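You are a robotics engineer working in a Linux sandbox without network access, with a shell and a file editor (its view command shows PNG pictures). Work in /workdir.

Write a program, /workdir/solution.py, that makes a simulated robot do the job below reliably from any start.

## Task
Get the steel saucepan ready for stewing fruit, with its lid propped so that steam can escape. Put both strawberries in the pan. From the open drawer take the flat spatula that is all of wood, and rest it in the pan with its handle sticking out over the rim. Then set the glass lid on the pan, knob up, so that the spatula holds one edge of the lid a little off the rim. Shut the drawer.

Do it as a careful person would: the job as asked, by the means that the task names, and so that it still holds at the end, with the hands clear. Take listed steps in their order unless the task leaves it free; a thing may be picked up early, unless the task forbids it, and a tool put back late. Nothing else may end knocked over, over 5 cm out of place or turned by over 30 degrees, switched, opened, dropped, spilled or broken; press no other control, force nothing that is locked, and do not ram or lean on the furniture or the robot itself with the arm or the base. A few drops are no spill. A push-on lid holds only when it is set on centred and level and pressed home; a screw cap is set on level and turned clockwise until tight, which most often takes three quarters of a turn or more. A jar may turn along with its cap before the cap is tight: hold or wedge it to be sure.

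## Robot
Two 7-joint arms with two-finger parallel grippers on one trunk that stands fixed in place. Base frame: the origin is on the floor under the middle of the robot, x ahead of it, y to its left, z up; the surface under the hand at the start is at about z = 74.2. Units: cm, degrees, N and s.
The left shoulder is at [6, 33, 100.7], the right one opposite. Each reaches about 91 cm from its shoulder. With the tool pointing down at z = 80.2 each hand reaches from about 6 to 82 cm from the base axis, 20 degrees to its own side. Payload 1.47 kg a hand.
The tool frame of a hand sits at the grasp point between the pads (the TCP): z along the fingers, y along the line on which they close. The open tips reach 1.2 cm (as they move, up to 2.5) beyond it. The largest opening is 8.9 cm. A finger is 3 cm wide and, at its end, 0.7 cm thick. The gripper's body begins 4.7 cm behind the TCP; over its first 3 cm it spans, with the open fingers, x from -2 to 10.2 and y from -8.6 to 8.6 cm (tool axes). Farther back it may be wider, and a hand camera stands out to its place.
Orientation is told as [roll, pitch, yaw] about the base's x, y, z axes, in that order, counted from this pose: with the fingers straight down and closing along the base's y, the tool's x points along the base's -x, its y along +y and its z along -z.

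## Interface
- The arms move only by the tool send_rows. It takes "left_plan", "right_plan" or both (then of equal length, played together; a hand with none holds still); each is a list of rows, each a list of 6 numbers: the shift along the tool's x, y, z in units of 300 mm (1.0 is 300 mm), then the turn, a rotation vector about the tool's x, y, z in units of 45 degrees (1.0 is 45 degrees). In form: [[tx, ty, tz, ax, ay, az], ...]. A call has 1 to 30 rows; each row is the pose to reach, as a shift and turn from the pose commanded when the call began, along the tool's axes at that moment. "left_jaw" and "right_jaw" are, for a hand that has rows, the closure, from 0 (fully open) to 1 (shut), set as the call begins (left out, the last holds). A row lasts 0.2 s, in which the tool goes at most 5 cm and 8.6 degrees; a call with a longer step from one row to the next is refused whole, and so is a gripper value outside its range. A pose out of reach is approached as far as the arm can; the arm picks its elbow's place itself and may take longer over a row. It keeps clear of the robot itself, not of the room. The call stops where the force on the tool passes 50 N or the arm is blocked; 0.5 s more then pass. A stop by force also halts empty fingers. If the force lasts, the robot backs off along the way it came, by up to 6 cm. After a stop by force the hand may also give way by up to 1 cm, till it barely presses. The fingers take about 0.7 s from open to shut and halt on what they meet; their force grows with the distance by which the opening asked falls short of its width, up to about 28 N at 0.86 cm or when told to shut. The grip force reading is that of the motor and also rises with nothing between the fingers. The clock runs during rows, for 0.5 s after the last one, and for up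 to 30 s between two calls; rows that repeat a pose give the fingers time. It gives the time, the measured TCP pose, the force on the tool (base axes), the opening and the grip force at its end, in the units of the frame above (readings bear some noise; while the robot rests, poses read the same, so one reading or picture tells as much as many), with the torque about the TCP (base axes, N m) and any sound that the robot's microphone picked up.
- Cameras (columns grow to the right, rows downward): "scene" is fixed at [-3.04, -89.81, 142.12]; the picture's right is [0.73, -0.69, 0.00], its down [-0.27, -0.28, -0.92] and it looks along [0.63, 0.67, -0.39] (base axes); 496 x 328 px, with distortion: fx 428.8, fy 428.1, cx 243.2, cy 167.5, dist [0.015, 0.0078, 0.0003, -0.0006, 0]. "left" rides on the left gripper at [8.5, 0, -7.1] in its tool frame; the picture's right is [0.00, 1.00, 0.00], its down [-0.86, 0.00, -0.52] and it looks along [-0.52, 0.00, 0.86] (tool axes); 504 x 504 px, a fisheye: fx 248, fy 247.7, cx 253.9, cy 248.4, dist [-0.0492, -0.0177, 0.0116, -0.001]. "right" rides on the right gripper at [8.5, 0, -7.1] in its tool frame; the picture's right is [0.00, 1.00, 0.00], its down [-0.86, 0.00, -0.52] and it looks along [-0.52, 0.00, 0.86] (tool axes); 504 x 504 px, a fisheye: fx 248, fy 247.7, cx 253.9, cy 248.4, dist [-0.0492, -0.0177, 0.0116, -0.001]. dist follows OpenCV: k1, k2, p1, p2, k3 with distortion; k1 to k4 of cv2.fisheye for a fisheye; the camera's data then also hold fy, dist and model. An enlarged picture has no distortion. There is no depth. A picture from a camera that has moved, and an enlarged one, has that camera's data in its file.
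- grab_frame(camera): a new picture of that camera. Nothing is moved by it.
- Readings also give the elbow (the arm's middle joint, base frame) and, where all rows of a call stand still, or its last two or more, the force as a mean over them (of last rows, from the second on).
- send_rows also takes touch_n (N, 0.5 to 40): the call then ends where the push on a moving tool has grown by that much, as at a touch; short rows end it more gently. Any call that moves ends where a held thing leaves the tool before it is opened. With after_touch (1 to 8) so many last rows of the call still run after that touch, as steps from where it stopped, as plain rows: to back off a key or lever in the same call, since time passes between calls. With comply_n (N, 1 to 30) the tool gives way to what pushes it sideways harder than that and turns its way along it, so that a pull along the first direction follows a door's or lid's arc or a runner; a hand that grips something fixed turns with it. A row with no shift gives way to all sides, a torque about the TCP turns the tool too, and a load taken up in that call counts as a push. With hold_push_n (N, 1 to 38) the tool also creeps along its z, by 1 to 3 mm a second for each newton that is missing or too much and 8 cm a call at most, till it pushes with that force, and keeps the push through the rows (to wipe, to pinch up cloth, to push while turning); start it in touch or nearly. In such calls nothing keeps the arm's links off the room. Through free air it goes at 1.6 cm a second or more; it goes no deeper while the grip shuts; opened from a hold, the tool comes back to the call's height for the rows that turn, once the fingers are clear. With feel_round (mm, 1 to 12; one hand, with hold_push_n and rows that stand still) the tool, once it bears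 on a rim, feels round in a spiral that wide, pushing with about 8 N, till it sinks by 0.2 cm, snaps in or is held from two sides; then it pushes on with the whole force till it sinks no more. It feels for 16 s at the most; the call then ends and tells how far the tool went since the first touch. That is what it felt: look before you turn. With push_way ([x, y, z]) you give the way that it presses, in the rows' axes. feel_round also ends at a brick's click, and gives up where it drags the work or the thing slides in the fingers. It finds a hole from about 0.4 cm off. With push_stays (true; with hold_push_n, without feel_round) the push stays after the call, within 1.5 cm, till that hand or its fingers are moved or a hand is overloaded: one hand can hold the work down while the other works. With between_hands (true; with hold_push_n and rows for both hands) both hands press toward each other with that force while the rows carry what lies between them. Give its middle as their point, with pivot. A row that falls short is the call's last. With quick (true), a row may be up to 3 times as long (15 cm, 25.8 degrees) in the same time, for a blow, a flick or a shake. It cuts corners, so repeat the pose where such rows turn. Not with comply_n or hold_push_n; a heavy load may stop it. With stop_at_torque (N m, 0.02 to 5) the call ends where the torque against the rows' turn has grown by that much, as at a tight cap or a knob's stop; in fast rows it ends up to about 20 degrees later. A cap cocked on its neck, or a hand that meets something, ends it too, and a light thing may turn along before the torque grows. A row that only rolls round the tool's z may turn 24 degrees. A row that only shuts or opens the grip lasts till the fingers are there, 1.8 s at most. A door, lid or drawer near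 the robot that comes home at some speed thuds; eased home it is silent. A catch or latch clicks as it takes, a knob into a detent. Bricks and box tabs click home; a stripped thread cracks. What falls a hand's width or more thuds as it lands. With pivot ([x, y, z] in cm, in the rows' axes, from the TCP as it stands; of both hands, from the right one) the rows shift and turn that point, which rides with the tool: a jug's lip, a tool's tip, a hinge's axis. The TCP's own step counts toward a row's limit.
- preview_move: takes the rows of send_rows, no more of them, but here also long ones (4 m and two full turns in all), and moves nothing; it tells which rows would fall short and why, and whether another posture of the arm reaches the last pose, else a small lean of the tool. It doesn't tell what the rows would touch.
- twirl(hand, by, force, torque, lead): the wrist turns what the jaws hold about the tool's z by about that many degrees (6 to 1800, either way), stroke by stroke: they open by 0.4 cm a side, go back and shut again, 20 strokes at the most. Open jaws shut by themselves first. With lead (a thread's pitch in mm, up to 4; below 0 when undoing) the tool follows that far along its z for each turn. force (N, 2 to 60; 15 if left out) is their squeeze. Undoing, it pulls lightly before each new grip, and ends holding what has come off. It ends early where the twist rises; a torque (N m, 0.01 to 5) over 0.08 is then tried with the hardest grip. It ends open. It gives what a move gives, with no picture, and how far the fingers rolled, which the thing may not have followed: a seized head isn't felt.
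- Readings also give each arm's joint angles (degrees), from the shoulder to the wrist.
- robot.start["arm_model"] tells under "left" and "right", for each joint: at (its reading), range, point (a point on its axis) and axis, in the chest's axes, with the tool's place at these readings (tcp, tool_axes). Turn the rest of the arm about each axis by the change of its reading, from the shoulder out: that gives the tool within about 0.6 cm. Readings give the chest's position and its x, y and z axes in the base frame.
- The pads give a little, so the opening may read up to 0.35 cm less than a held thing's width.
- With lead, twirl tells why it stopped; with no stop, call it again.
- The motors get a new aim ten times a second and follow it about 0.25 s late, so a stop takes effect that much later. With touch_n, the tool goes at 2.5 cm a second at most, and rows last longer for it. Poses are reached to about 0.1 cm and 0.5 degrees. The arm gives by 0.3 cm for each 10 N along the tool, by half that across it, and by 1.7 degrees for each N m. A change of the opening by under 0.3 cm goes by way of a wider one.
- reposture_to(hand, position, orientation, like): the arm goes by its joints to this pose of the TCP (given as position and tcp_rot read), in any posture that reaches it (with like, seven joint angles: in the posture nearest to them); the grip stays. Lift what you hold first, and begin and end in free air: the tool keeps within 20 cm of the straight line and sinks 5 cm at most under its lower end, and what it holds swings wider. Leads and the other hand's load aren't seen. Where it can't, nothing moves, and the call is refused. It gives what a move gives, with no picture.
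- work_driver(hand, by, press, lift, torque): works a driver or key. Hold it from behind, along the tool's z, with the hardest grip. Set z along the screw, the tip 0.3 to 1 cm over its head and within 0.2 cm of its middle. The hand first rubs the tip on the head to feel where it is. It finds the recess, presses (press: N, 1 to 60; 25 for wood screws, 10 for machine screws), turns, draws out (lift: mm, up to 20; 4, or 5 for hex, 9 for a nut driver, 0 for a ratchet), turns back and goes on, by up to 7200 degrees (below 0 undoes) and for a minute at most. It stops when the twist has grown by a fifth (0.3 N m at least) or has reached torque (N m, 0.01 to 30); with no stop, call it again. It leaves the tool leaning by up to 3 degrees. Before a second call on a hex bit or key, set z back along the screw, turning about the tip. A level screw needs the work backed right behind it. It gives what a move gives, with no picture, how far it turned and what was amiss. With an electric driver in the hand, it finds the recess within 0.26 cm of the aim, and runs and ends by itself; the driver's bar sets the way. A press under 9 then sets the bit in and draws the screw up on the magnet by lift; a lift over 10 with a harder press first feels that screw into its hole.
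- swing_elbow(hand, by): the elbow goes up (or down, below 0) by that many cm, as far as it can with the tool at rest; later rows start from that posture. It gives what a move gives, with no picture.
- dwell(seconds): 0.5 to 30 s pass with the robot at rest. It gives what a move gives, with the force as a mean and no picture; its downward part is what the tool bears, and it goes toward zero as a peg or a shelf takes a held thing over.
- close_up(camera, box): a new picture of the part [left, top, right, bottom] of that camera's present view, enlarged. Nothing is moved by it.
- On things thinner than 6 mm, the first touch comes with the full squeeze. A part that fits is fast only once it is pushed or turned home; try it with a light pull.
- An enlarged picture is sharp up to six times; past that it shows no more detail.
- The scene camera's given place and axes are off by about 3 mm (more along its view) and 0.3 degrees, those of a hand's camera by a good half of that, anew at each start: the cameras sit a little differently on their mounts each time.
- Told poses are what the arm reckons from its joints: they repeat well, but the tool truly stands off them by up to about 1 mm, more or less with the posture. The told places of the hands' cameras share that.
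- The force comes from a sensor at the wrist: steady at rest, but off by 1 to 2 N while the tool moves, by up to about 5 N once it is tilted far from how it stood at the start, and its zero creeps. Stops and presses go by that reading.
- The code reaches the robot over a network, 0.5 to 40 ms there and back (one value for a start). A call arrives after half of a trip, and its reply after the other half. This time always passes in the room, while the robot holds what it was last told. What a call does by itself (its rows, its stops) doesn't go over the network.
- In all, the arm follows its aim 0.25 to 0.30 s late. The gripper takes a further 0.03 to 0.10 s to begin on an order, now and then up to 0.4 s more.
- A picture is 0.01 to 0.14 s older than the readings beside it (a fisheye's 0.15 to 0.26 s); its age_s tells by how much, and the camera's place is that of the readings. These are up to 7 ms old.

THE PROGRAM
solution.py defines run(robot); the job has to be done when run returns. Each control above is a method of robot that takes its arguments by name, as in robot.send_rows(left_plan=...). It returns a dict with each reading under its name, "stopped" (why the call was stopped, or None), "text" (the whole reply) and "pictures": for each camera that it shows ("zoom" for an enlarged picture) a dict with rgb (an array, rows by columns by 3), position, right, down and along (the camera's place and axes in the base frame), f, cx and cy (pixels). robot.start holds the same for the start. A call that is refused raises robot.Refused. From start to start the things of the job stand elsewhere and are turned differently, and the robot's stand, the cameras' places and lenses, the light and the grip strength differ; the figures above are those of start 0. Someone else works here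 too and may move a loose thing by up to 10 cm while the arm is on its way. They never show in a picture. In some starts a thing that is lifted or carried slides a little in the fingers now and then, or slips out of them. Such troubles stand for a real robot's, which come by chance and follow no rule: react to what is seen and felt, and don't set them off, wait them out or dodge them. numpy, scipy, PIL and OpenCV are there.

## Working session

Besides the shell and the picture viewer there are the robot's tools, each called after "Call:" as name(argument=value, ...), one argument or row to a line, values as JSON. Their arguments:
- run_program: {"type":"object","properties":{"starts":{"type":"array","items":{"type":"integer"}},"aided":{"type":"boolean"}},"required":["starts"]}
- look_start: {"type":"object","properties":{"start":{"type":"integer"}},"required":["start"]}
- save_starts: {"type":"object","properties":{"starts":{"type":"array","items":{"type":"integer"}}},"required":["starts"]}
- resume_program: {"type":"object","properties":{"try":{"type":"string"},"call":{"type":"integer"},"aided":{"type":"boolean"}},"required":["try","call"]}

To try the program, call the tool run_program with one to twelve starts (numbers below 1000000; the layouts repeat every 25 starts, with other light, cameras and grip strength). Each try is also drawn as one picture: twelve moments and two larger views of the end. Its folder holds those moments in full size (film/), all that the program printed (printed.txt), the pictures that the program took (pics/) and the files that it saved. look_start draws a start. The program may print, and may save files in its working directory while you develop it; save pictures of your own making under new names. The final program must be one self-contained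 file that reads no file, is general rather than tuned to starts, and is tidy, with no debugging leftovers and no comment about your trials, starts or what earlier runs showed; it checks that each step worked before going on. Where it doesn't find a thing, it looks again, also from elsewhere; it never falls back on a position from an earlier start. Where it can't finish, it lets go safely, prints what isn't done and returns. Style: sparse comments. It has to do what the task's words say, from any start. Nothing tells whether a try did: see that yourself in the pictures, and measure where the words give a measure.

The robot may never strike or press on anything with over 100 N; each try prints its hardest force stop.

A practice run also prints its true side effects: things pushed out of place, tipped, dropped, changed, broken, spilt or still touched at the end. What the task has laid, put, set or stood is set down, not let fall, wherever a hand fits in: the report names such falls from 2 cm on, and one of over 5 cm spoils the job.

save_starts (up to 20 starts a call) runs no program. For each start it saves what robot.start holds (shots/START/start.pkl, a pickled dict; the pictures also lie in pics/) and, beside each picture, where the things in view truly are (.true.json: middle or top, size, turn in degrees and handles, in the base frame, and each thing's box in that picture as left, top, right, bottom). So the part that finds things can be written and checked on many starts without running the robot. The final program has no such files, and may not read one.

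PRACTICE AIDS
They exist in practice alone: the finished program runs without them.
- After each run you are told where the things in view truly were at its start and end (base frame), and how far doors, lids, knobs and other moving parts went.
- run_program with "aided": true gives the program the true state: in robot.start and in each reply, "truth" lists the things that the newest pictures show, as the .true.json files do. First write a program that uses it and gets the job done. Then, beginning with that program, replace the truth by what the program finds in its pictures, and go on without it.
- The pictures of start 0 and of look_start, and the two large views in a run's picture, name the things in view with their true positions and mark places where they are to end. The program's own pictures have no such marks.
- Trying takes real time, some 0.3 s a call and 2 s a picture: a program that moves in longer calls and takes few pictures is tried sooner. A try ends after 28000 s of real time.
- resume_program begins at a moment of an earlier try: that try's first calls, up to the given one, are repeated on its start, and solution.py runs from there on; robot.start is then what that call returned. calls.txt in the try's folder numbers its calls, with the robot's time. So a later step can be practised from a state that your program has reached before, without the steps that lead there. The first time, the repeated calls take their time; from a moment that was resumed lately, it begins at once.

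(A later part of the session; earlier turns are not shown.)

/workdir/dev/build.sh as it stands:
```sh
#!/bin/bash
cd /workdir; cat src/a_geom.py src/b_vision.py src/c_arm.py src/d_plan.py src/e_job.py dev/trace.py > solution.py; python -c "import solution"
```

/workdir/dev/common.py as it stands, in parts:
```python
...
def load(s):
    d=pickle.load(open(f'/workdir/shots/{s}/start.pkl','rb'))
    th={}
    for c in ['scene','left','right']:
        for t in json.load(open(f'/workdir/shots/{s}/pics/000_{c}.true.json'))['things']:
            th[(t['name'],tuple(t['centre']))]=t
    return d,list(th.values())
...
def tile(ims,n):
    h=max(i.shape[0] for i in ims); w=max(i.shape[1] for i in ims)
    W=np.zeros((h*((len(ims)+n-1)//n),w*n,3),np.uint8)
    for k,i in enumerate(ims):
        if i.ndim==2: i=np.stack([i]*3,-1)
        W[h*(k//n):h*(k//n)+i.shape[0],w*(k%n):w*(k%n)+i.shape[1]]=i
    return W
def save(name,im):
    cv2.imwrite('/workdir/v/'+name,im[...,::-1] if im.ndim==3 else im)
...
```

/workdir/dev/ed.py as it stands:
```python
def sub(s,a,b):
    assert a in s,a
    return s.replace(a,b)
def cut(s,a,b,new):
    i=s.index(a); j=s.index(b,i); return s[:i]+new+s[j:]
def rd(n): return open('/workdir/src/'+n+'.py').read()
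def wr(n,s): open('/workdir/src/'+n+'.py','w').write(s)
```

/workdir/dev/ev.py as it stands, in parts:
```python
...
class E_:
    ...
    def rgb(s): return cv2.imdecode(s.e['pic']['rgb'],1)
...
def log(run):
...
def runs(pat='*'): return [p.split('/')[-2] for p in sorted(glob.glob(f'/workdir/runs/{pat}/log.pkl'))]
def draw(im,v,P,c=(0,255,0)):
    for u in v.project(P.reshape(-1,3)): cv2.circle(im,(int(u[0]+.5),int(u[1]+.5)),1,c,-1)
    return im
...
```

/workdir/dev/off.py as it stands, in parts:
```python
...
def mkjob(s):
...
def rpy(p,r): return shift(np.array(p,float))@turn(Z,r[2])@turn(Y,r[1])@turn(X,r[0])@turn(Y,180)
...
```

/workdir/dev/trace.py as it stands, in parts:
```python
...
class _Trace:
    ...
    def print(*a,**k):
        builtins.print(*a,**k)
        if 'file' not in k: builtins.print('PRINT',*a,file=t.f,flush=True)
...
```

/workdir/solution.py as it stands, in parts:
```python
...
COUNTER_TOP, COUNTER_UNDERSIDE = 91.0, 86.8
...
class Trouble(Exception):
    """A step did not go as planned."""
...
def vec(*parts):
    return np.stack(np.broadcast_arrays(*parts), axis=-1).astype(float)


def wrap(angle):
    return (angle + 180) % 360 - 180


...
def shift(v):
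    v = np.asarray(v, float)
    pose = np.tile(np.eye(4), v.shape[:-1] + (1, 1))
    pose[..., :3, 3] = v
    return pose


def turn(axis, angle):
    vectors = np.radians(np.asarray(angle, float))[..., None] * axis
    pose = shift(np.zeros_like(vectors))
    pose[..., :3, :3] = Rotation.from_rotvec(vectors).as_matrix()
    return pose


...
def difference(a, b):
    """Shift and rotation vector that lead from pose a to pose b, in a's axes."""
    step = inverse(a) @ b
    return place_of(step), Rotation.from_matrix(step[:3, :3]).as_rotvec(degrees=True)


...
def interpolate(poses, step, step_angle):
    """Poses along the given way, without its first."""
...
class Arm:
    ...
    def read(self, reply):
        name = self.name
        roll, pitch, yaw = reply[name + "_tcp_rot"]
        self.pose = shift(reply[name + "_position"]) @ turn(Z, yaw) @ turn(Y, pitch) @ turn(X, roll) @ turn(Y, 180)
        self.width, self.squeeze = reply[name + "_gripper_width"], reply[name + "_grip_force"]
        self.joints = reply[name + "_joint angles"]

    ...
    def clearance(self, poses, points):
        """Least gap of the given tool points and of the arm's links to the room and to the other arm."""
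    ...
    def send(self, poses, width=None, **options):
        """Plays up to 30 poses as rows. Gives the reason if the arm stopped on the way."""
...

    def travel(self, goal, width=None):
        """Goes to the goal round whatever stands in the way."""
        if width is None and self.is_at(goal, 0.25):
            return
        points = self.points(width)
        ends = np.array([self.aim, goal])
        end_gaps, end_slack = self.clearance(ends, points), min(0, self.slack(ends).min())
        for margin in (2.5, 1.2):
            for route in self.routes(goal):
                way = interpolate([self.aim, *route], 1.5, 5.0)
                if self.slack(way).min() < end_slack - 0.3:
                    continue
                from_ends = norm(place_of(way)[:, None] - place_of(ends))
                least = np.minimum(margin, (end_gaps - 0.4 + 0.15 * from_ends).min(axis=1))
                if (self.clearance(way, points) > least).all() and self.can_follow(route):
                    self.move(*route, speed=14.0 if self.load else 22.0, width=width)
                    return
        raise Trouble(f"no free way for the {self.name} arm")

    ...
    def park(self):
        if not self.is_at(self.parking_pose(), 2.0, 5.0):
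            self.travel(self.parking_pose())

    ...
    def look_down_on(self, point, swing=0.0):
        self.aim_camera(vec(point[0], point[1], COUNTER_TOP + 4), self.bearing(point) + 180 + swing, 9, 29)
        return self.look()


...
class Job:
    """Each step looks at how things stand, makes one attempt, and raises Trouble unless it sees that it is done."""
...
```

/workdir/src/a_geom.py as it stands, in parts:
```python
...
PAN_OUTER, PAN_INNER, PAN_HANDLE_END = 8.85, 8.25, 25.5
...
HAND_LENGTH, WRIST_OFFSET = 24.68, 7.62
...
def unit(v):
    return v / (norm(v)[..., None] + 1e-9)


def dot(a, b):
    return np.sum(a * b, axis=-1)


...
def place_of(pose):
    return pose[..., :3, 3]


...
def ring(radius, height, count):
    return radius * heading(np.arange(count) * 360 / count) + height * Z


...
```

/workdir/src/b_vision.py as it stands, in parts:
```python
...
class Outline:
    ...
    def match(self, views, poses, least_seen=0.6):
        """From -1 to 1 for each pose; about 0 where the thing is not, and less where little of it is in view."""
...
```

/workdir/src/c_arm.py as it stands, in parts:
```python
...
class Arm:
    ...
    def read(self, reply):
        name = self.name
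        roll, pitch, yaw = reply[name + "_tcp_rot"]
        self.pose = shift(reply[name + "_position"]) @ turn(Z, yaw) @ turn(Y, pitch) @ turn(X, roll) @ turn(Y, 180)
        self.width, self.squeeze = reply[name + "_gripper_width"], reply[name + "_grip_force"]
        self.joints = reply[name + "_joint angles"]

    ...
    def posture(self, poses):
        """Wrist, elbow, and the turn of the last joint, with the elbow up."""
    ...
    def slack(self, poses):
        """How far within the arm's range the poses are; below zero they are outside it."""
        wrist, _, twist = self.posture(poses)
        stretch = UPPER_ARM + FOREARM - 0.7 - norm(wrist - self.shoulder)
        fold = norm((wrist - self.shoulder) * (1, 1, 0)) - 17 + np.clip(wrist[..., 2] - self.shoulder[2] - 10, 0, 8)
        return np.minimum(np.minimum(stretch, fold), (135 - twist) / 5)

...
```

View /workdir/v/a.png

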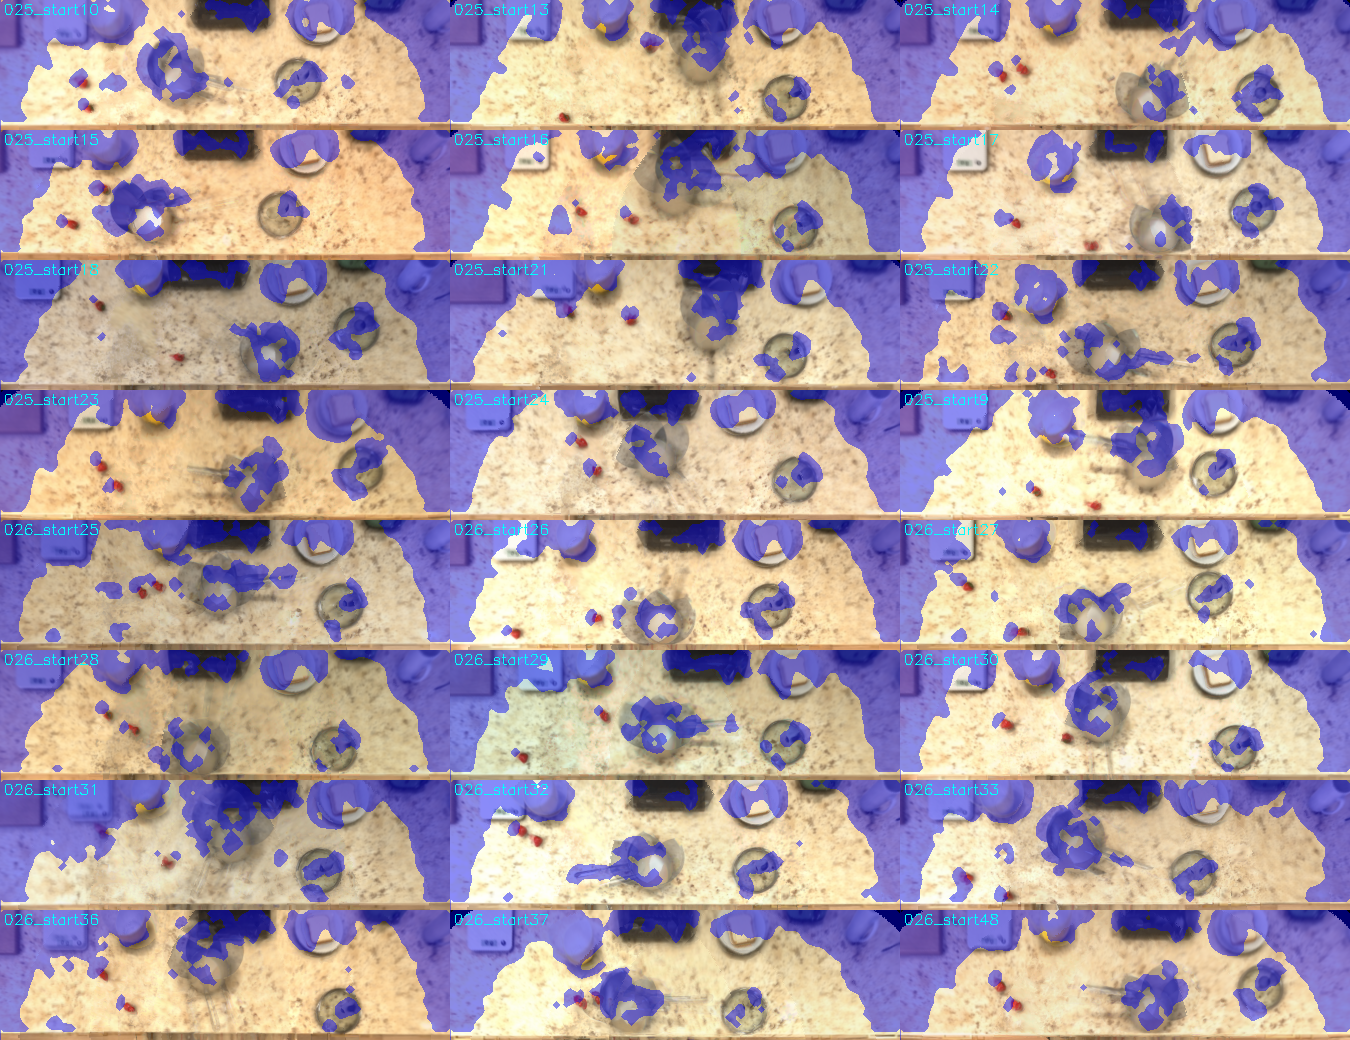

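```bash
cd /workdir; cat > dev/t5.py <<'E'
exec(open('/workdir/dev/off.py').read())
import re
j=mkjob(31)
rows=[]
for r in runs('02[3-6]*'):
    for l in open(f'runs/{r}/trace.txt'):
        m=re.match(r'(\d+) t\d+ (\S+) ([lr]) (\[.*?\]) (\[.*?\]) F .* j (\[.*?\])',l)
        if m and 'mean_sq' not in m[2] and int(m[1])>8:
            arm=j.left if m[3]=='l' else j.right
            P=rpy(eval(m[4]),eval(m[5])); J=eval(m[6])
            w,e,t=arm.posture(P)
            along=P[:3,2]; out=unit(place_of(P)-HAND_LENGTH*along-w)
            f=unit(w-e)
            rows.append((r,int(m[1]),m[2][-30:],J,np.degrees(np.arctan2(dot(f,out),dot(f,along))),np.degrees(np.arccos(dot(f,along))),arm.slack(P)))
a=np.array([(x[3][5],x[4],x[5]) for x in rows])
for lo in range(-20,130,10):
    k=(a[:,1]>=lo)&(a[:,1]<lo+10)
    if k.any(): print(lo,k.sum(),np.percentile(a[k,0]-a[k,1],[0,10,50,90,100]))
seen=set()
for x in sorted(rows,key=lambda x:x[3][5])[:400]:
    if (x[0],x[2][-14:]) in seen or sum(s[0]==x[0] for s in seen)>1: continue
    seen.add((x[0],x[2][-14:])); 
    if len(seen)<26: print(*x[:4],np.round(x[4:]))
print([ (x[1],x[3],round(x[4])) for x in rows if x[0]=='026_start31' and 170<x[1]<235])
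print(j.robot.start['arm_model']['right']['range'])
E
python dev/t5.py
```

```text
-20 4 [-17.2  -16.57 -13.61 -12.13 -12.13]
-10 140 [-15.03 -12.75 -11.24   9.84  51.22]
0 102 [-24.94 -12.8  -11.71  -5.28  39.21]
10 60 [-33.76 -12.84 -10.52   2.46  30.13]
20 67 [-48.05 -13.36 -12.82  -9.97   1.35]
30 219 [-14.91 -13.56 -13.02  -9.77  -0.42]
40 249 [-18.32 -14.22 -12.71  -9.78  21.58]
50 320 [-29.06 -13.48 -12.81  -9.84   1.39]
60 1125 [-34.89 -13.61 -12.73 -10.45  14.63]
70 1086 [-38.97 -13.6  -12.84 -10.49  10.36]
80 369 [-45.94 -15.   -12.77 -10.7    4.47]
90 272 [-193.7   -13.41  -12.42   -8.43    0.24]
100 35 [-13.71 -13.41 -12.88 -11.23  -1.28]
110 23 [-14.46 -14.2  -13.09 -12.44 -11.81]
120 6 [-13.38 -13.22 -12.75 -12.62 -12.61]
026_start31 644 park/travel/move [-136, -19, 89, 75, -156, -94, 157] [100. 100.  16.]
025_start15 158 prop_lid/take_lid/feel [-37, 30, 60, 131, 28, -42, -42] [-25.  25.  20.]
025_start15 160 prop_lid/take_lid/grip [-37, 30, 60, 131, 28, -42, -42] [-25.  25.  20.]
026_start31 238 cover/lift_clear/withdraw/move [-122, -11, 80, 117, -142, -28, 143] [20. 20. 13.]
025_start16 133 _spatula/close_on_spatula/feel [-4, -7, 0, 161, -3, -23, 1] [-11.  11.   7.]
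025_start16 135 _spatula/close_on_spatula/grip [-4, -7, 0, 161, -3, -23, 1] [-11.  11.   7.]
023_start13 221 _spatula/close_on_spatula/feel [67, 12, -47, 137, -39, -22, 37] [-7.  7. 17.]
023_start13 223 _spatula/close_on_spatula/grip [67, 12, -47, 137, -39, -22, 37] [-7.  7. 17.]
023_start16 140 _spatula/close_on_spatula/feel [-51, -2, 22, 154, -4, -22, 3] [-9.  9. 10.]
023_start16 142 _spatula/close_on_spatula/grip [-51, -2, 22, 154, -3, -22, 3] [-9.  9. 10.]
023_start10 117 _spatula/close_on_spatula/feel [-40, 1, 16, 150, 1, -21, -1] [-8.  8. 12.]
023_start10 118 _spatula/close_on_spatula/move [-40, 1, 16, 150, 1, -21, -1] [-8.  8. 12.]
025_start24 140 _spatula/close_on_spatula/feel [11, -11, -8, 162, 3, -21, -4] [-9.  9.  6.]
025_start24 141 _spatula/close_on_spatula/move [11, -11, -8, 162, 3, -21, -4] [-9.  9.  6.]
025_start10 145 _spatula/close_on_spatula/feel [-38, 1, 15, 148, 3, -20, -3] [-8.  8. 13.]
025_start10 146 _spatula/close_on_spatula/move [-38, 1, 15, 148, 3, -20, -3] [-8.  8. 13.]
026_start30 129 _spatula/close_on_spatula/feel [25, 0, -7, 150, -2, -20, 2] [-8.  8. 12.]
026_start30 130 _spatula/close_on_spatula/move [25, 0, -7, 150, -2, -20, 2] [-8.  8. 12.]
025_start13 208 _spatula/close_on_spatula/feel [46, 9, -20, 139, -15, -18, 14] [-6.  6. 17.]
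025_start13 209 _spatula/close_on_spatula/move [46, 9, -20, 139, -15, -18, 14] [-6.  6. 17.]
025_start9 157 _spatula/close_on_spatula/feel [-37, 19, 34, 122, 57, -17, -57] [-2.  2. 22.]
025_start9 158 _spatula/close_on_spatula/move [-38, 19, 34, 123, 56, -17, -57] [-2.  2. 22.]
026_start32 146 shut_drawer/feel [-57, -61, 93, 141, -62, -17, 128] [-8. 43. 13.]
026_start37 220 prop_lid/take_lid/feel [-2, 17, 7, 125, 2, -17, -4] [-4.  4. 23.]
026_start37 222 prop_lid/take_lid/grip [-2, 17, 7, 125, 1, -17, -3] [-4.  5. 23.]
[(171, [12, -45, -8, 150, -8, 63, 9], 76), (174, [15, -11, -11, 154, -4, 32, 7], 45), (176, [16, 0, -11, 154, 0, 19, 3], 32), (177, [16, 3, -11, 154, 1, 17, 2], 30), (178, [16, 3, -11, 154, 1, 17, 2], 30), (180, [16, 3, -11, 154, 1, 17, 2], 30), (181, [15, -42, -6, 135, -1, 102, 10], 115), (183, [1, -6, -30, 122, -3, 58, 2], 71), (184, [1, -3, -31, 127, -2, 50, 1], 63), (185, [1, -3, -31, 127, -2, 50, 1], 63), (186, [0, -7, -30, 121, -4, 60, 3], 73), (188, [0, -27, -24, 124, -17, 52, 13], 63), (191, [-8, -23, -24, 149, -29, 13, 22], 24), (193, [-11, -12, -24, 150, -31, 0, 24], 12), (194, [-12, -7, -23, 149, -31, -3, 25], 9), (196, [-12, -7, -23, 149, -31, -2, 25], 9), (197, [-9, -15, -25, 149, -28, 6, 21], 17), (199, [34, 0, -14, 111, 10, 36, -17], 49), (203, [-7, -16, -27, 149, -30, 6, 23], 17), (204, [-12, -7, -24, 149, -34, -3, 27], 8), (205, [-12, -7, -24, 149, -34, -3, 27], 8), (206, [-6, -17, -27, 146, -28, 9, 21], 21), (208, [24, 19, -7, 72, 13, 63, 8], 76), (211, [100, -48, -83, 103, 5, 47, -58], 77), (214, [99, -48, -83, 103, 5, 46, -58], 77), (217, [3, -28, -26, 124, -19, 53, 14], 63), (220, [2, 4, -45, 84, 16, 82, 9], 94), (223, [13, 4, -35, 85, -10, 81, -13], 94), (226, [-4, -20, -32, 148, -44, 5, 33], 15), (228, [-18, -4, -22, 145, -54, -7, 45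], 4), (229, [-32, 2, -10, 130, -112, -9, 104], 1), (231, [-32, 2, -10, 130, -112, -9, 104], 1), (232, [-32, 2, -10, 130, -112, -10, 103], 2), (233, [-174, -1, 141, 113, -171, -20, 170], 14)]
[[-175.0, 175.0], [-116.0, 118.0], [-175.0, 175.0], [-3.0, 181.0], [-175.0, 175.0], [-95.0, 178.0], [-175.0, 175.0]]
```

```bash
cd /workdir; sed -n '/^226 /,/^240 /p' runs/026_start31/trace.txt | grep -v PREVIEW | cut -c1-200; python - <<'E'
exec(open('/workdir/dev/ed.py').read())
s=rd('c_arm')
s=sub(s,'''        roll, pitch, yaw = reply[name + "_tcp_rot"]
''','''        roll, pitch, yaw = self.orientation = reply[name + "_tcp_rot"]
''')
s=sub(s,'''    def travel(self, goal, width=None):''','''    def unwind(self):
        """A wrist that passes through the straight can leave the forearm rolled over, with little range left."""
        for height in (18, 26):
            if abs(self.joints[4]) > 120:
                rise = max(0, COUNTER_TOP + height - self.aim[2, 3])
                self.send(interpolate([self.aim, shift(rise * Z) @ self.aim], 2, 5))
                with suppress(self.robot.Refused):
                    self.read(self.robot.reposture_to(hand=self.name, position=(place_of(self.pose) + 3 * Z).tolist(),
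                                                      orientation=self.orientation, like=[0, -20, 0, 110, 0, 60, 0]))
                    self.aim = self.pose

    def travel(self, goal, width=None):''')
s=sub(s,'''            return
        points = self.points(width)
''','''            return
        self.unwind()
        points = self.points(width)
''')
wr('c_arm',s)
E
dev/build.sh; cat >> solution.py <<'E'
def _run(robot):
    j=Job(robot); a=j.right
    print(a.joints, place_of(a.pose))
    a.unwind()
    print(a.joints, place_of(a.pose), a.orientation, a.width)
E
```

```text
226 t295 rest_spatula/take_spatula/close_on_spatula/travel/move r [47.8, -57.85, 100.13] [-0.2, 44.6, 149.8] F [0.3, -0.4, -0.2] w 2.54 0.0 j [-4, -20, -32, 148, -44, 5, 33]
227 rest_spatula/take_spatula/close_on_spatula/sighting/look grab_frame right
    SEE flat_spatula [56.6, -62.9, 91.6] az150 el0 tilt0 | 0.66 0.66
    SEE spatula_again [56.6, -62.9, 91.6] az150 el0 tilt0 | 0.66 0.66
228 t299 rest_spatula/take_spatula/close_on_spatula/feel r [50.09, -59.04, 94.9] [-0.2, 44.5, 149.8] F [0.7, -0.5, -0.8] w 2.54 0.0 j [-18, -4, -22, 145, -54, -7, 45]
229 t302 rest_spatula/take_spatula/close_on_spatula/feel r [50.8, -59.43, 93.34] [-0.1, 44.3, 149.9] F [0.0, -0.5, -0.6] w 2.54 0.0 j [-32, 2, -10, 130, -112, -9, 104]
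230 rest_spatula/take_spatula/close_on_spatula/sighting/look grab_frame right
    SEE flat_spatula [56.6, -62.8, 91.6] az150 el0 tilt0 | 0.66 0.66
    SEE spatula_again [56.6, -62.8, 91.6] az150 el0 tilt0 | 0.66 0.66
231 t304 rest_spatula/take_spatula/close_on_spatula/grip r [50.8, -59.43, 93.34] [-0.1, 44.3, 149.9] F [0.0, -0.4, -0.7] w 1.25 27.8 j [-32, 2, -10, 130, -112, -9, 104]
232 t306 rest_spatula/take_spatula/lift_spatula/move r [50.83, -59.53, 93.35] [-0.1, 44.3, 149.9] F [0.2, -0.2, -0.4] w 1.25 27.8 j [-32, 2, -10, 130, -112, -10, 103] right hand out of reach, approach
PRINT rest_spatula: the right arm did not reach its goal
233 t309 recover/lift_clear/withdraw/move r [50.84, -59.44, 99.36] [-0.1, 44.1, 149.9] F [0.0, -0.5, -1.0] w 1.25 28.0 j [-174, -1, 141, 113, -171, -20, 170]
        TRUE wooden spatula5.7 [56.7, -62.9, 97.7] -30.0 1
235 t310 recover/travel/move r [50.07, -58.97, 97.3] [-0.1, 44.9, 149.9] F [0.1, -0.3, -1.1] w 1.25 27.9 j [-172, 0, 140, 118, -172, -16, 171]
        TRUE wooden spatula5.7 [56.0, -62.5, 95.8] -30.0 1
236 t313 recover/feel r [49.73, -56.99, 93.13] [-0.7, 40.3, 150.1] F [0.6, -0.2, -1.2] w 1.21 28.1 j [-147, -6, 107, 124, -137, -17, 136] stopped in row 6 (right hand): the force on the tool changed b
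        TRUE wooden spatula5.7 [55.5, -60.3, 91.8] -30.0 10
237 t315 recover/let_go/grip r [49.67, -57.04, 93.12] [-0.6, 40.3, 150.1] F [0.1, -0.3, -0.6] w 2.5 0.1 j [-146, -6, 107, 124, -138, -16, 136]
        TRUE wooden spatula5.7 [55.5, -60.4, 91.6] -30.0 0
238 t316 recover/lift_clear/withdraw/move r [49.71, -57.04, 99.19] [-0.5, 40.4, 150.1] F [-0.2, -0.3, -0.5] w 2.5 0.0 j [-122, -11, 80, 117, -142, -28, 143]
```

Call:
resume_program(
  try="026_start31",
  call=233,
  aided=true,
)

```text
start 31: the program ran to its end; ended at 312 s after 4 calls; force stops 0; side effects: strawberry broken; wooden spatula is still touched; picture: runs/027_start31/film.png
truly, at the start (base frame, cm): strawberry middle [68.9, 22.0, 92.6], turned 124.0 degrees; saucepan middle [69.6, 0.0, 95.9], turned 161.0 degrees; strawberry middle [80.8, 47.6, 92.3], turned 109.0 degrees; wooden spatula middle [49.0, -32.0, 74.8], turned 0.0 degrees; centre top drawer middle [45.7, -5.7, 76.5], slid to 30.0 (shut 0.0, open 46.0); saucepan lid middle [65.6, -37.8, 93.9], turned -118.0 degrees
truly, at the end (base frame, cm): strawberry middle [82.8, -5.4, 92.6], turned 150.0 degrees; saucepan middle [69.6, 0.0, 95.9], turned 161.0 degrees; strawberry middle [78.0, -2.7, 92.8], turned -159.0 degrees; wooden spatula middle [56.6, -62.9, 115.3], turned -30.0 degrees; centre top drawer middle [45.7, -5.7, 76.5], slid to 29.99 (shut 0.0, open 46.0); saucepan lid middle [65.6, -37.8, 93.9], turned -118.0 degrees; cereal bowl middle [92.0, 30.5, 94.4], turned -90.0 degrees; turner middle [49.0, 25.0, 75.2], turned 0.0 degrees; whisk middle [49.0, 15.0, 76.9], turned 0.0 degrees; blender speed dial middle [105.7, 27.0, 99.5], turned to 0.0 degrees (shut 0.0, open 120.0)
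truly, parts that move: centre top drawer slides from 0 (shut) to 460 (open) mm: 300 at the start, 299.9 to 300 on the way, 299.9 at the end; blender speed dial turns from 0 (shut) to 120 (open) degrees: 0 at the start, 0 to 0 on the way, 0 at the end; portable cooktop heat dial turns from 210 (shut) to 0 (open) degrees: 210 at the start, 210 to 210 on the way, 210 at the end; middle drawer slides from 0 (shut) to 460 (open) mm: 0 at the start, 0 to 0 on the way, 0 at the end; left top drawer slides from 0 (shut) to 460 (open) mm: 0 at the start, 0 to 0 on the way, 0 at the end; dial turns from 0 (shut) to 355 (open) degrees: 0 at the start, 0 to 0 on the way, 0 at the end; wide top drawer slides from 0 (shut) to 460 (open) mm: 0 at the start, 0 to 0 on the way, 0 at the end
[-174.6, -1.8, 141.4, 113.8, -171.5, -20.9, 170.7] [ 50.82 -59.45  99.36]
[-139.7, -16.6, 87.5, 85.1, -145.8, -54.5, 154.4] [ 50.75 -59.43 117.01] [0.0, 44.2, 150.0] 1.25
```

```bash
cd /workdir; cat runs/027_start31/trace.txt | cut -c1-260; cat runs/027_start31/calls.txt | tail -5; grep '^232 ' runs/026_start31/trace.txt
```

```text
PRINT [-174.6, -1.8, 141.4, 113.8, -171.5, -20.9, 170.7] [ 50.82 -59.45  99.36]
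1 t311 unwind r [50.79, -59.44, 109.0] [0.0, 44.1, 150.0] F [0.3, -0.5, -1.4] w 1.25 27.7 j [-121, -4, 85, 99, -167, -36, 168]
        TRUE strawberry3.4 [82.8, -5.4, 92.6] 150.0 39
        TRUE saucepan17.8 [69.6, 0.0, 95.9] 161.0 0
        TRUE strawberry3.2 [78.0, -2.7, 92.8] -159.0 21
        TRUE wooden spatula5.7 [56.7, -62.9, 107.3] -30.0 1
        TRUE centre top drawer [45.7, -5.7, 76.5] None None
        TRUE saucepan lid18.0 [65.6, -37.8, 93.9] -118.0 0
2 t312 unwind r [50.75, -59.43, 117.01] [0.0, 44.2, 150.0] F [0.5, -0.2, -0.8] w 1.25 27.6 j [-139, -16, 87, 85, -145, -54, 154]
        TRUE wooden spatula5.7 [56.6, -62.9, 115.3] -30.0 1
PRINT [-139.7, -16.6, 87.5, 85.1, -145.8, -54.5, 154.4] [ 50.75 -59.43 117.01] [0.0, 44.2, 150.0] 1.25
cpu 0.471586806
231 304.0 s send_rows
232 305.5 s send_rows
233 309.0 s send_rows
234 310.6 s send_rows
235 312.1 s send_rows
232 t306 rest_spatula/take_spatula/lift_spatula/move r [50.83, -59.53, 93.35] [-0.1, 44.3, 149.9] F [0.2, -0.2, -0.4] w 1.25 27.8 j [-32, 2, -10, 130, -112, -10, 103] right hand out of reach, approached as far as the arm can: row 1 (row 1: the arm can't take that pose from this posture; short by 1.4 cm and 0.0 degre
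```

```bash
cd /workdir; dev/build.sh; cat >> solution.py <<'E'
def _run(robot):
    j=Job(robot); a=j.right
    a.send(interpolate([a.aim, shift(10 * Z) @ a.aim], 2, 5))
    for pos,ori,like in (((place_of(a.pose) + 3 * Z).tolist(),a.orientation,[0, -20, 0, 110, 0, 60, 0]),
                         ((place_of(a.pose) + 3 * Z).tolist(),a.orientation,[-4, -30, -32, 135, -25, 25, 20]),
                         ((place_of(a.pose) + 6 * Z).tolist(),[0,10,150],[0, -20, 0, 110, 0, 60, 0]),
                         ([40,-46,118],[0,10,160],[18,-31,-25,109,-15,89,14]),
                         ([40,-46,118],[0,10,160],None)):
        try:
            r=robot.reposture_to(hand='right',position=pos,orientation=ori,**({'like':like} if like else {}))
            a.read(r); print(pos,ori,like,a.joints,r['text'][:200])
            if abs(a.joints[4])<90: break
        except robot.Refused as e: print('REF',pos,ori,like,e)
E
```

```text
(no output)
```

Call:
resume_program(
  try="026_start31",
  call=233,
  aided=true,
)

```text
start 31: the program ran to its end; ended at 312 s after 6 calls; force stops 0; side effects: strawberry broken; wooden spatula is still touched; picture: runs/028_start31/film.png
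truly, at the start (base frame, cm): strawberry middle [68.9, 22.0, 92.6], turned 124.0 degrees; saucepan middle [69.6, 0.0, 95.9], turned 161.0 degrees; strawberry middle [80.8, 47.6, 92.3], turned 109.0 degrees; wooden spatula middle [49.0, -32.0, 74.8], turned 0.0 degrees; centre top drawer middle [45.7, -5.7, 76.5], slid to 30.0 (shut 0.0, open 46.0); saucepan lid middle [65.6, -37.8, 93.9], turned -118.0 degrees
truly, at the end (base frame, cm): strawberry middle [82.8, -5.4, 92.6], turned 150.0 degrees; saucepan middle [69.6, 0.0, 95.9], turned 161.0 degrees; strawberry middle [78.0, -2.7, 92.8], turned -159.0 degrees; wooden spatula middle [44.4, -47.7, 112.8], turned -20.0 degrees; centre top drawer middle [45.7, -5.7, 76.5], slid to 29.99 (shut 0.0, open 46.0); saucepan lid middle [65.6, -37.8, 93.9], turned -118.0 degrees; cereal bowl middle [92.0, 30.5, 94.4], turned -90.0 degrees; kitchen scale tare button middle [88.4, 47.5, 92.9], slid to -0.0 (shut 0.0, open 0.2); turner middle [49.0, 25.0, 75.2], turned 0.0 degrees; whisk middle [49.0, 15.0, 76.9], turned 0.0 degrees; blender speed dial middle [105.7, 27.0, 99.5], turned to 0.0 degrees (shut 0.0, open 120.0)
truly, parts that move: centre top drawer slides from 0 (shut) to 460 (open) mm: 300 at the start, 299.9 to 300 on the way, 299.9 at the end; kitchen scale tare button slides from 0 (shut) to 2 (open) mm: -0 at the start, -0 to -0 on the way, -0 at the end; blender speed dial turns from 0 (shut) to 120 (open) degrees: 0 at the start, 0 to 0 on the way, 0 at the end
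REF [50.82, -59.42, 112.34] [0.0, 44.1, 150.1] [0, -20, 0, 110, 0, 60, 0] it found no way there; nothing moved
REF [50.82, -59.42, 112.34] [0.0, 44.1, 150.1] [-4, -30, -32, 135, -25, 25, 20] it found no way there; nothing moved
REF [50.82, -59.42, 115.34] [0, 10, 150] [0, -20, 0, 110, 0, 60, 0] it found no way there; nothing moved
REF [40, -46, 118] [0, 10, 160] [18, -31, -25, 109, -15, 89, 14] it found no way there; nothing moved
[40, -46, 118] [0, 10, 160] None [-136.5, -20.4, 87.4, 76.0, -154.8, -95.0, 156.6] time_s: 312.5
left_position: [64.3, 25.94, 114.13]
left_tcp_rot: [14.2, 60.1, 130.0]
left_ft_force: [0.5, 0.5, -0.6]
left_ft_torque: [-0.11, 0.02, -0.11]
left_gripper_width: 4.02
left_grip_force: 0.0
```

```bash
cd /workdir; python - <<'E'
import pickle
d=pickle.load(open('shots/31/start.pkl','rb')); print(d['arm_model']['right'])
exec(open('/workdir/dev/ed.py').read())
s=rd('c_arm')
s=sub(s,"roll, pitch, yaw = self.orientation = reply","roll, pitch, yaw = reply")
s=cut(s,"    def unwind(self):","    def travel(self",'''    def pose_at(self, joints):
        model = self.robot.start["arm_model"][self.name]
        pose, tool = shift(self.robot.start["chest position"]), shift(model["tcp"])
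        tool[:3, :3] = np.transpose(model["tool_axes"])
        for point, axis, angle in zip(model["point"], model["axis"], np.subtract(joints, model["at"])):
            pose = pose @ shift(point) @ turn(np.array(axis), angle) @ inverse(shift(point))
        return pose @ tool

    def unwind(self):
        """A wrist that passes through the straight can leave the forearm rolled over, with little range left."""
        if abs(self.joints[4]) < 120:
            return
        self.send(interpolate([self.aim, shift(max(0, COUNTER_TOP + 22 - self.aim[2, 3]) * Z) @ self.aim], 2, 5))
        joints = [*self.joints[:4], 0, -17, 0]
        goal = self.pose_at(joints)
        angles = Rotation.from_matrix((goal @ turn(Y, 180))[:3, :3]).as_euler("xyz", degrees=True)
        with suppress(self.robot.Refused):
            self.read(self.robot.reposture_to(hand=self.name, position=place_of(goal).tolist(),
                                              orientation=angles.tolist(), like=joints))
            self.aim = self.pose

''')
wr('c_arm',s)
E
dev/build.sh; cat >> solution.py <<'E'
def _run(robot):
    j=Job(robot); a=j.right; room=j.room
    room.edge,room.front,room.end=53.1,25.2,-44.8
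    room.pan,room.pan_handle=vec(77.4,-2.7,91),161
    a.unwind()
    print(a.joints, place_of(a.pose))
    a.park()
    print(a.joints, place_of(a.pose))
    a.look_down_on(room.pan,40)
    print(a.joints, place_of(a.pose))
    a.park()
    print(a.joints, place_of(a.pose))
E
```

```text
{'at': [70.6, -28.73, -26.26, 87.69, -13.92, 117.67, -139.45], 'range': [[-175.0, 175.0], [-116.0, 118.0], [-175.0, 175.0], [-3.0, 181.0], [-175.0, 175.0], [-95.0, 178.0], [-175.0, 175.0]], 'point': [[6.0, -33.0, 0.0], [6.0, -33.0, 0.0], [1.32, -46.28, 25.69], [4.89, -43.16, 27.96], [26.44, -27.13, 50.57], [26.44, -27.13, 50.57], [32.22, -22.17, 40.89]], 'axis': [[0.0, 0.0, 1.0], [-0.9432, 0.3321, 0.0], [-0.1596, -0.4534, 0.8769], [-0.717, 0.6639, 0.2127], [0.6716, 0.576, 0.466], [-0.651, 0.7591, -0.0002], [0.0016, 0.0011, -1.0]], 'slides': [False, False, False, False, False, False, False], 'tcp': [32.25, -22.15, 25.91], 'tool_axes': [[-1.0, -0.001, -0.0016], [-0.001, 1.0, 0.0011], [0.0016, 0.0011, -1.0]]}
```

Call:
resume_program(
  try="026_start31",
  call=233,
)

```text
start 31: the program ran to its end; ended at 316 s after 136 calls; force stops 0; side effects: strawberry broken; wooden spatula is still touched; picture: runs/029_start31/film.png
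truly, at the start (base frame, cm): strawberry middle [68.9, 22.0, 92.6], turned 124.0 degrees; saucepan middle [69.6, 0.0, 95.9], turned 161.0 degrees; strawberry middle [80.8, 47.6, 92.3], turned 109.0 degrees; wooden spatula middle [49.0, -32.0, 74.8], turned 0.0 degrees; centre top drawer middle [45.7, -5.7, 76.5], slid to 30.0 (shut 0.0, open 46.0); saucepan lid middle [65.6, -37.8, 93.9], turned -118.0 degrees
truly, at the end (base frame, cm): strawberry middle [82.8, -5.4, 92.6], turned 150.0 degrees; saucepan middle [69.6, 0.0, 95.9], turned 161.0 degrees; strawberry middle [78.0, -2.7, 92.8], turned -159.0 degrees; wooden spatula middle [44.4, -47.7, 112.8], turned -20.0 degrees; centre top drawer middle [45.7, -5.7, 76.5], slid to 29.99 (shut 0.0, open 46.0); saucepan lid middle [65.6, -37.8, 93.9], turned -118.0 degrees; cereal bowl middle [92.0, 30.5, 94.4], turned -90.0 degrees; kitchen scale tare button middle [88.4, 47.5, 92.9], slid to -0.0 (shut 0.0, open 0.2); turner middle [49.0, 25.0, 75.2], turned 0.0 degrees; whisk middle [49.0, 15.0, 76.9], turned 0.0 degrees; blender speed dial middle [105.7, 27.0, 99.5], turned to 0.0 degrees (shut 0.0, open 120.0)
truly, parts that move: centre top drawer slides from 0 (shut) to 460 (open) mm: 300 at the start, 299.9 to 300 on the way, 299.9 at the end; kitchen scale tare button slides from 0 (shut) to 2 (open) mm: -0 at the start, -0 to -0 on the way, -0 at the end; blender speed dial turns from 0 (shut) to 120 (open) degrees: 0 at the start, 0 to 0 on the way, 0 at the end
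[-130.8, -9.1, 88.8, 92.8, -158.5, -44.6, 162.1] [ 50.87 -59.37 113.  ]
[-135.8, -21.1, 85.9, 76.5, -154.1, -94.9, 155.7] [ 40.01 -45.97 117.95]
CRASH Trouble('no free way for the right arm') [('run', 1723), ('_run', 1736), ('look_down_on', 965), ('aim_camera', 962), ('travel', 933)]
```

```bash
cd /workdir; dev/build.sh; cat >> solution.py <<'E'
def _run(robot):
    j=Job(robot); a=j.right; room=j.room
    a.send(interpolate([a.aim, shift(13 * Z) @ a.aim], 2, 5))
    print(difference(a.pose,a.pose_at(a.joints)))
    def go(joints):
        goal = a.pose_at(joints)
        angles = Rotation.from_matrix((goal @ turn(Y, 180))[:3, :3]).as_euler("xyz", degrees=True)
        try:
            r=robot.reposture_to(hand='right', position=place_of(goal).tolist(),orientation=angles.tolist(), like=[float(v) for v in joints])
            a.read(r); print(np.round(joints),'->',a.joints,place_of(a.pose)); return True
        except robot.Refused as e: print('REF',np.round(joints),place_of(goal).round(),angles.round(),e)
    J=a.joints
    go([*J[:4],0,-17,0]); go([*J[:4],0,-30,0])
    go([*a.joints[:5],-17,a.joints[6]])
    for f in (0.66,0.33,0): go([*a.joints[:4],J[4]*f,-17,J[6]*f])
    go([J[0]+J[2],-20,0,110,0,30,0])
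E
```

```text
(no output)
```

Call:
resume_program(
  try="026_start31",
  call=233,
)

```text
start 31: the program ran to its end; ended at 320 s after 8 calls; force stops 0; side effects: strawberry broken; wooden spatula is still touched; picture: runs/030_start31/film.png
truly, at the start (base frame, cm): strawberry middle [68.9, 22.0, 92.6], turned 124.0 degrees; saucepan middle [69.6, 0.0, 95.9], turned 161.0 degrees; strawberry middle [80.8, 47.6, 92.3], turned 109.0 degrees; wooden spatula middle [49.0, -32.0, 74.8], turned 0.0 degrees; centre top drawer middle [45.7, -5.7, 76.5], slid to 30.0 (shut 0.0, open 46.0); saucepan lid middle [65.6, -37.8, 93.9], turned -118.0 degrees
truly, at the end (base frame, cm): strawberry middle [82.8, -5.4, 92.6], turned 150.0 degrees; saucepan middle [69.6, 0.0, 95.9], turned 161.0 degrees; strawberry middle [78.0, -2.7, 92.8], turned -159.0 degrees; wooden spatula middle [52.1, -73.6, 132.1], turned -42.0 degrees; centre top drawer middle [45.7, -5.7, 76.5], slid to 29.99 (shut 0.0, open 46.0); saucepan lid middle [65.6, -37.8, 93.9], turned -118.0 degrees; cereal bowl middle [92.0, 30.5, 94.4], turned -90.0 degrees; kitchen scale tare button middle [88.4, 47.5, 92.9], slid to -0.0 (shut 0.0, open 0.2); whisk middle [49.0, 15.0, 76.9], turned 0.0 degrees; blender speed dial middle [105.7, 27.0, 99.5], turned to 0.0 degrees (shut 0.0, open 120.0)
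truly, parts that move: centre top drawer slides from 0 (shut) to 460 (open) mm: 300 at the start, 299.9 to 300 on the way, 299.9 at the end; kitchen scale tare button slides from 0 (shut) to 2 (open) mm: -0 at the start, -0 to -0 on the way, -0 at the end; blender speed dial turns from 0 (shut) to 120 (open) degrees: 0 at the start, 0 to 0 on the way, 0 at the end
(array([ 0.00564592,  0.10736509, -0.01207328]), array([-0.10392034,  0.00944864,  0.04744809]))
REF [-129.   -8.   88.   94.    0.  -17.    0.] [ 57. -69. 148.] [147.  74. -73.] it found no way there; nothing moved
REF [-129.   -8.   88.   94.    0.  -30.    0.] [ 55. -66. 153.] [161.  63. -58.] it found no way there; nothing moved
[-129.   -8.   88.   94. -159.  -17.  163.] -> [-129.4, -9.1, 86.6, 94.4, -154.1, -17.4, 157.5] [ 56.47 -66.84 119.65]
[-129.   -9.   87.   94. -105.  -17.  107.] -> [-127.7, -11.2, 83.0, 96.5, -97.3, -18.7, 101.0] [ 63.08 -60.69 127.59]
[-128.  -11.   83.   96.  -53.  -17.   54.] -> [-126.9, -10.7, 82.9, 96.9, -51.2, -16.7, 51.8] [ 63.05 -62.76 138.61]
[-127.  -11.   83.   97.   -0.  -17.    0.] -> [-127.7, -11.3, 82.8, 96.9, -2.4, -17.2, 3.1] [ 56.56 -70.09 146.05]
[-41. -20.   0. 110.   0.  30.   0.] -> [-41.6, -19.9, 0.3, 110.0, 0.2, 30.0, -0.1] [ 46.87 -68.89 131.97]
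```

```bash
cd /workdir; python - <<'E'
exec(open('/workdir/dev/ed.py').read())
s=rd('c_arm')
s=cut(s,"        joints = [*self.joints[:4], 0, -17, 0]","    def travel(self",'''        easy = (wrap(self.joints[0] + self.joints[2]), -30, 0, 110, 0, 45, 0)
        for joints in np.linspace(self.joints, easy, 6)[1:]:
            goal = self.pose_at(joints)
            angles = Rotation.from_matrix((goal @ turn(Y, 180))[:3, :3]).as_euler("xyz", degrees=True)
            if self.clearance(goal[None], self.points())[0] < 5:
                raise Trouble(f"no room to unwind the {self.name} arm")
            self.read(self.robot.reposture_to(hand=self.name, position=place_of(goal).tolist(),
                                              orientation=angles.tolist(), like=joints.tolist()))
            self.aim = self.pose

''')
wr('c_arm',s)
E
dev/build.sh; cat >> solution.py <<'E'
def _run(robot):
    j=Job(robot); a=j.right; room=j.room
    room.edge,room.front,room.end=53.1,25.2,-44.8
    room.pan,room.pan_handle=vec(77.4,-2.7,91),161
    a.unwind()
    print(a.joints, place_of(a.pose))
    a.park()
    print(a.joints, place_of(a.pose))
    a.look_down_on(room.pan,40)
    print(a.joints, place_of(a.pose))
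    a.park()
    print(a.joints, place_of(a.pose))
E
```

```text
(no output)
```

Call:
resume_program(
  try="026_start31",
  call=233,
)

```text
start 31: the program ran to its end; ended at 327 s after 13 calls; force stops 0; side effects: strawberry broken; wooden spatula is still touched; picture: runs/031_start31/film.png
truly, at the start (base frame, cm): strawberry middle [68.9, 22.0, 92.6], turned 124.0 degrees; saucepan middle [69.6, 0.0, 95.9], turned 161.0 degrees; strawberry middle [80.8, 47.6, 92.3], turned 109.0 degrees; wooden spatula middle [49.0, -32.0, 74.8], turned 0.0 degrees; centre top drawer middle [45.7, -5.7, 76.5], slid to 30.0 (shut 0.0, open 46.0); saucepan lid middle [65.6, -37.8, 93.9], turned -118.0 degrees
truly, at the end (base frame, cm): strawberry middle [82.8, -5.4, 92.6], turned 150.0 degrees; saucepan middle [69.6, 0.0, 95.9], turned 161.0 degrees; strawberry middle [78.0, -2.7, 92.8], turned -159.0 degrees; wooden spatula middle [44.6, -47.8, 112.7], turned -21.0 degrees; centre top drawer middle [45.7, -5.7, 76.5], slid to 29.99 (shut 0.0, open 46.0); saucepan lid middle [65.6, -37.8, 93.9], turned -118.0 degrees; cereal bowl middle [92.0, 30.5, 94.4], turned -90.0 degrees; kitchen scale tare button middle [88.4, 47.5, 92.9], slid to -0.0 (shut 0.0, open 0.2); turner middle [49.0, 25.0, 75.2], turned 0.0 degrees; whisk middle [49.0, 15.0, 76.9], turned 0.0 degrees; blender speed dial middle [105.7, 27.0, 99.5], turned to 0.0 degrees (shut 0.0, open 120.0)
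truly, parts that move: centre top drawer slides from 0 (shut) to 460 (open) mm: 300 at the start, 299.9 to 300 on the way, 299.9 at the end; kitchen scale tare button slides from 0 (shut) to 2 (open) mm: -0 at the start, -0 to -0 on the way, -0 at the end; blender speed dial turns from 0 (shut) to 120 (open) degrees: 0 at the start, 0 to 0 on the way, 0 at the end; portable cooktop heat dial turns from 210 (shut) to 0 (open) degrees: 210 at the start, 210 to 210 on the way, 210 at the end
[-40.6, -30.1, -0.9, 110.0, -0.8, 45.1, 0.5] [ 40.78 -64.29 134.35]
[-29.8, -26.8, 6.1, 109.8, 3.1, 86.9, -3.9] [ 40.03 -46.03 118.01]
[-6.3, 21.6, 32.6, 73.0, -5.0, 62.6, 17.0] [ 68.17  -9.51 114.33]
[-32.0, -26.8, 7.6, 109.8, 4.0, 86.7, -4.7] [ 40.16 -46.05 117.96]
```

```bash
cd /workdir; cut -c1-160 runs/031_start31/trace.txt | head -8; grep -h 'looks_the_same\|ooks_the_same' runs/02[3-6]*/trace.txt | awk '{print $NF}' | sort -n | head -12 | tr '\n' ' '; cat > dev/t5.py <<'E'
exec(open('/workdir/dev/ev.py').read())
L=log('026_start31')
es=[e for e in L if e.cam=='left' and 130<e.n<203]
print([(e.n,e.who[-30:]) for e in es])
ims=[]
for e in es[-2:]:
    im=e.rgb.copy()
    for side in (1,-1): draw(im,e.view,e.room.pan+ring(PAN_OUTER+side*.5,9.25,72))
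    ims.append(cv2.resize(im[100:400,100:400],None,fx=2,fy=2))
save('a.png',tile(ims,2))
E
python dev/t5.py
```

```text
1 t311 unwind r [50.87, -59.37, 113.0] [0.0, 44.2, 150.0] F [0.2, -0.4, -1.2] w 1.25 28.1 j [-130, -9, 88, 92, -158, -44, 162]
2 t312 unwind r [60.23, -56.3, 122.01] [14.2, 67.7, 170.8] F [0.9, 0.3, -0.9] w 1.25 27.9 j [-114, -15, 70, 97, -121, -28, 125]
3 t314 unwind r [61.19, -57.74, 134.36] [80.2, 78.2, -134.3] F [1.2, 0.1, -1.7] w 1.25 27.7 j [-88, -15, 48, 100, -95, -6, 94]
4 t315 unwind r [54.07, -62.09, 142.77] [103.4, 79.1, -128.8] F [1.1, 0.0, -1.4] w 1.25 27.8 j [-76, -21, 34, 103, -65, 9, 65]
5 t316 unwind r [45.06, -65.9, 141.83] [31.3, 75.1, 152.4] F [0.8, -0.1, -1.2] w 1.25 27.7 j [-57, -25, 16, 106, -34, 27, 33]
6 t318 unwind r [40.78, -64.29, 134.35] [-0.3, 54.9, 137.9] F [0.4, -0.3, -1.0] w 1.25 28.1 j [-40, -30, 0, 110, 0, 45, 0]
PRINT [-40.6, -30.1, -0.9, 110.0, -0.8, 45.1, 0.5] [ 40.78 -64.29 134.35]
8 t320 park/travel/move r [40.03, -46.03, 118.01] [0.4, 9.9, 160.0] F [-0.8, 0.5, -0.5] w 1.25 28.1 j [-29, -26, 6, 109, 3, 86, -3]
0.44 0.65 0.67 0.70 0.70 0.83 0.85 0.85 0.85 0.87 0.87 0.88 [(158, 'rest_spatula/watch_pan/look'), (201, 'rest_spatula/check_load/look')]
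```

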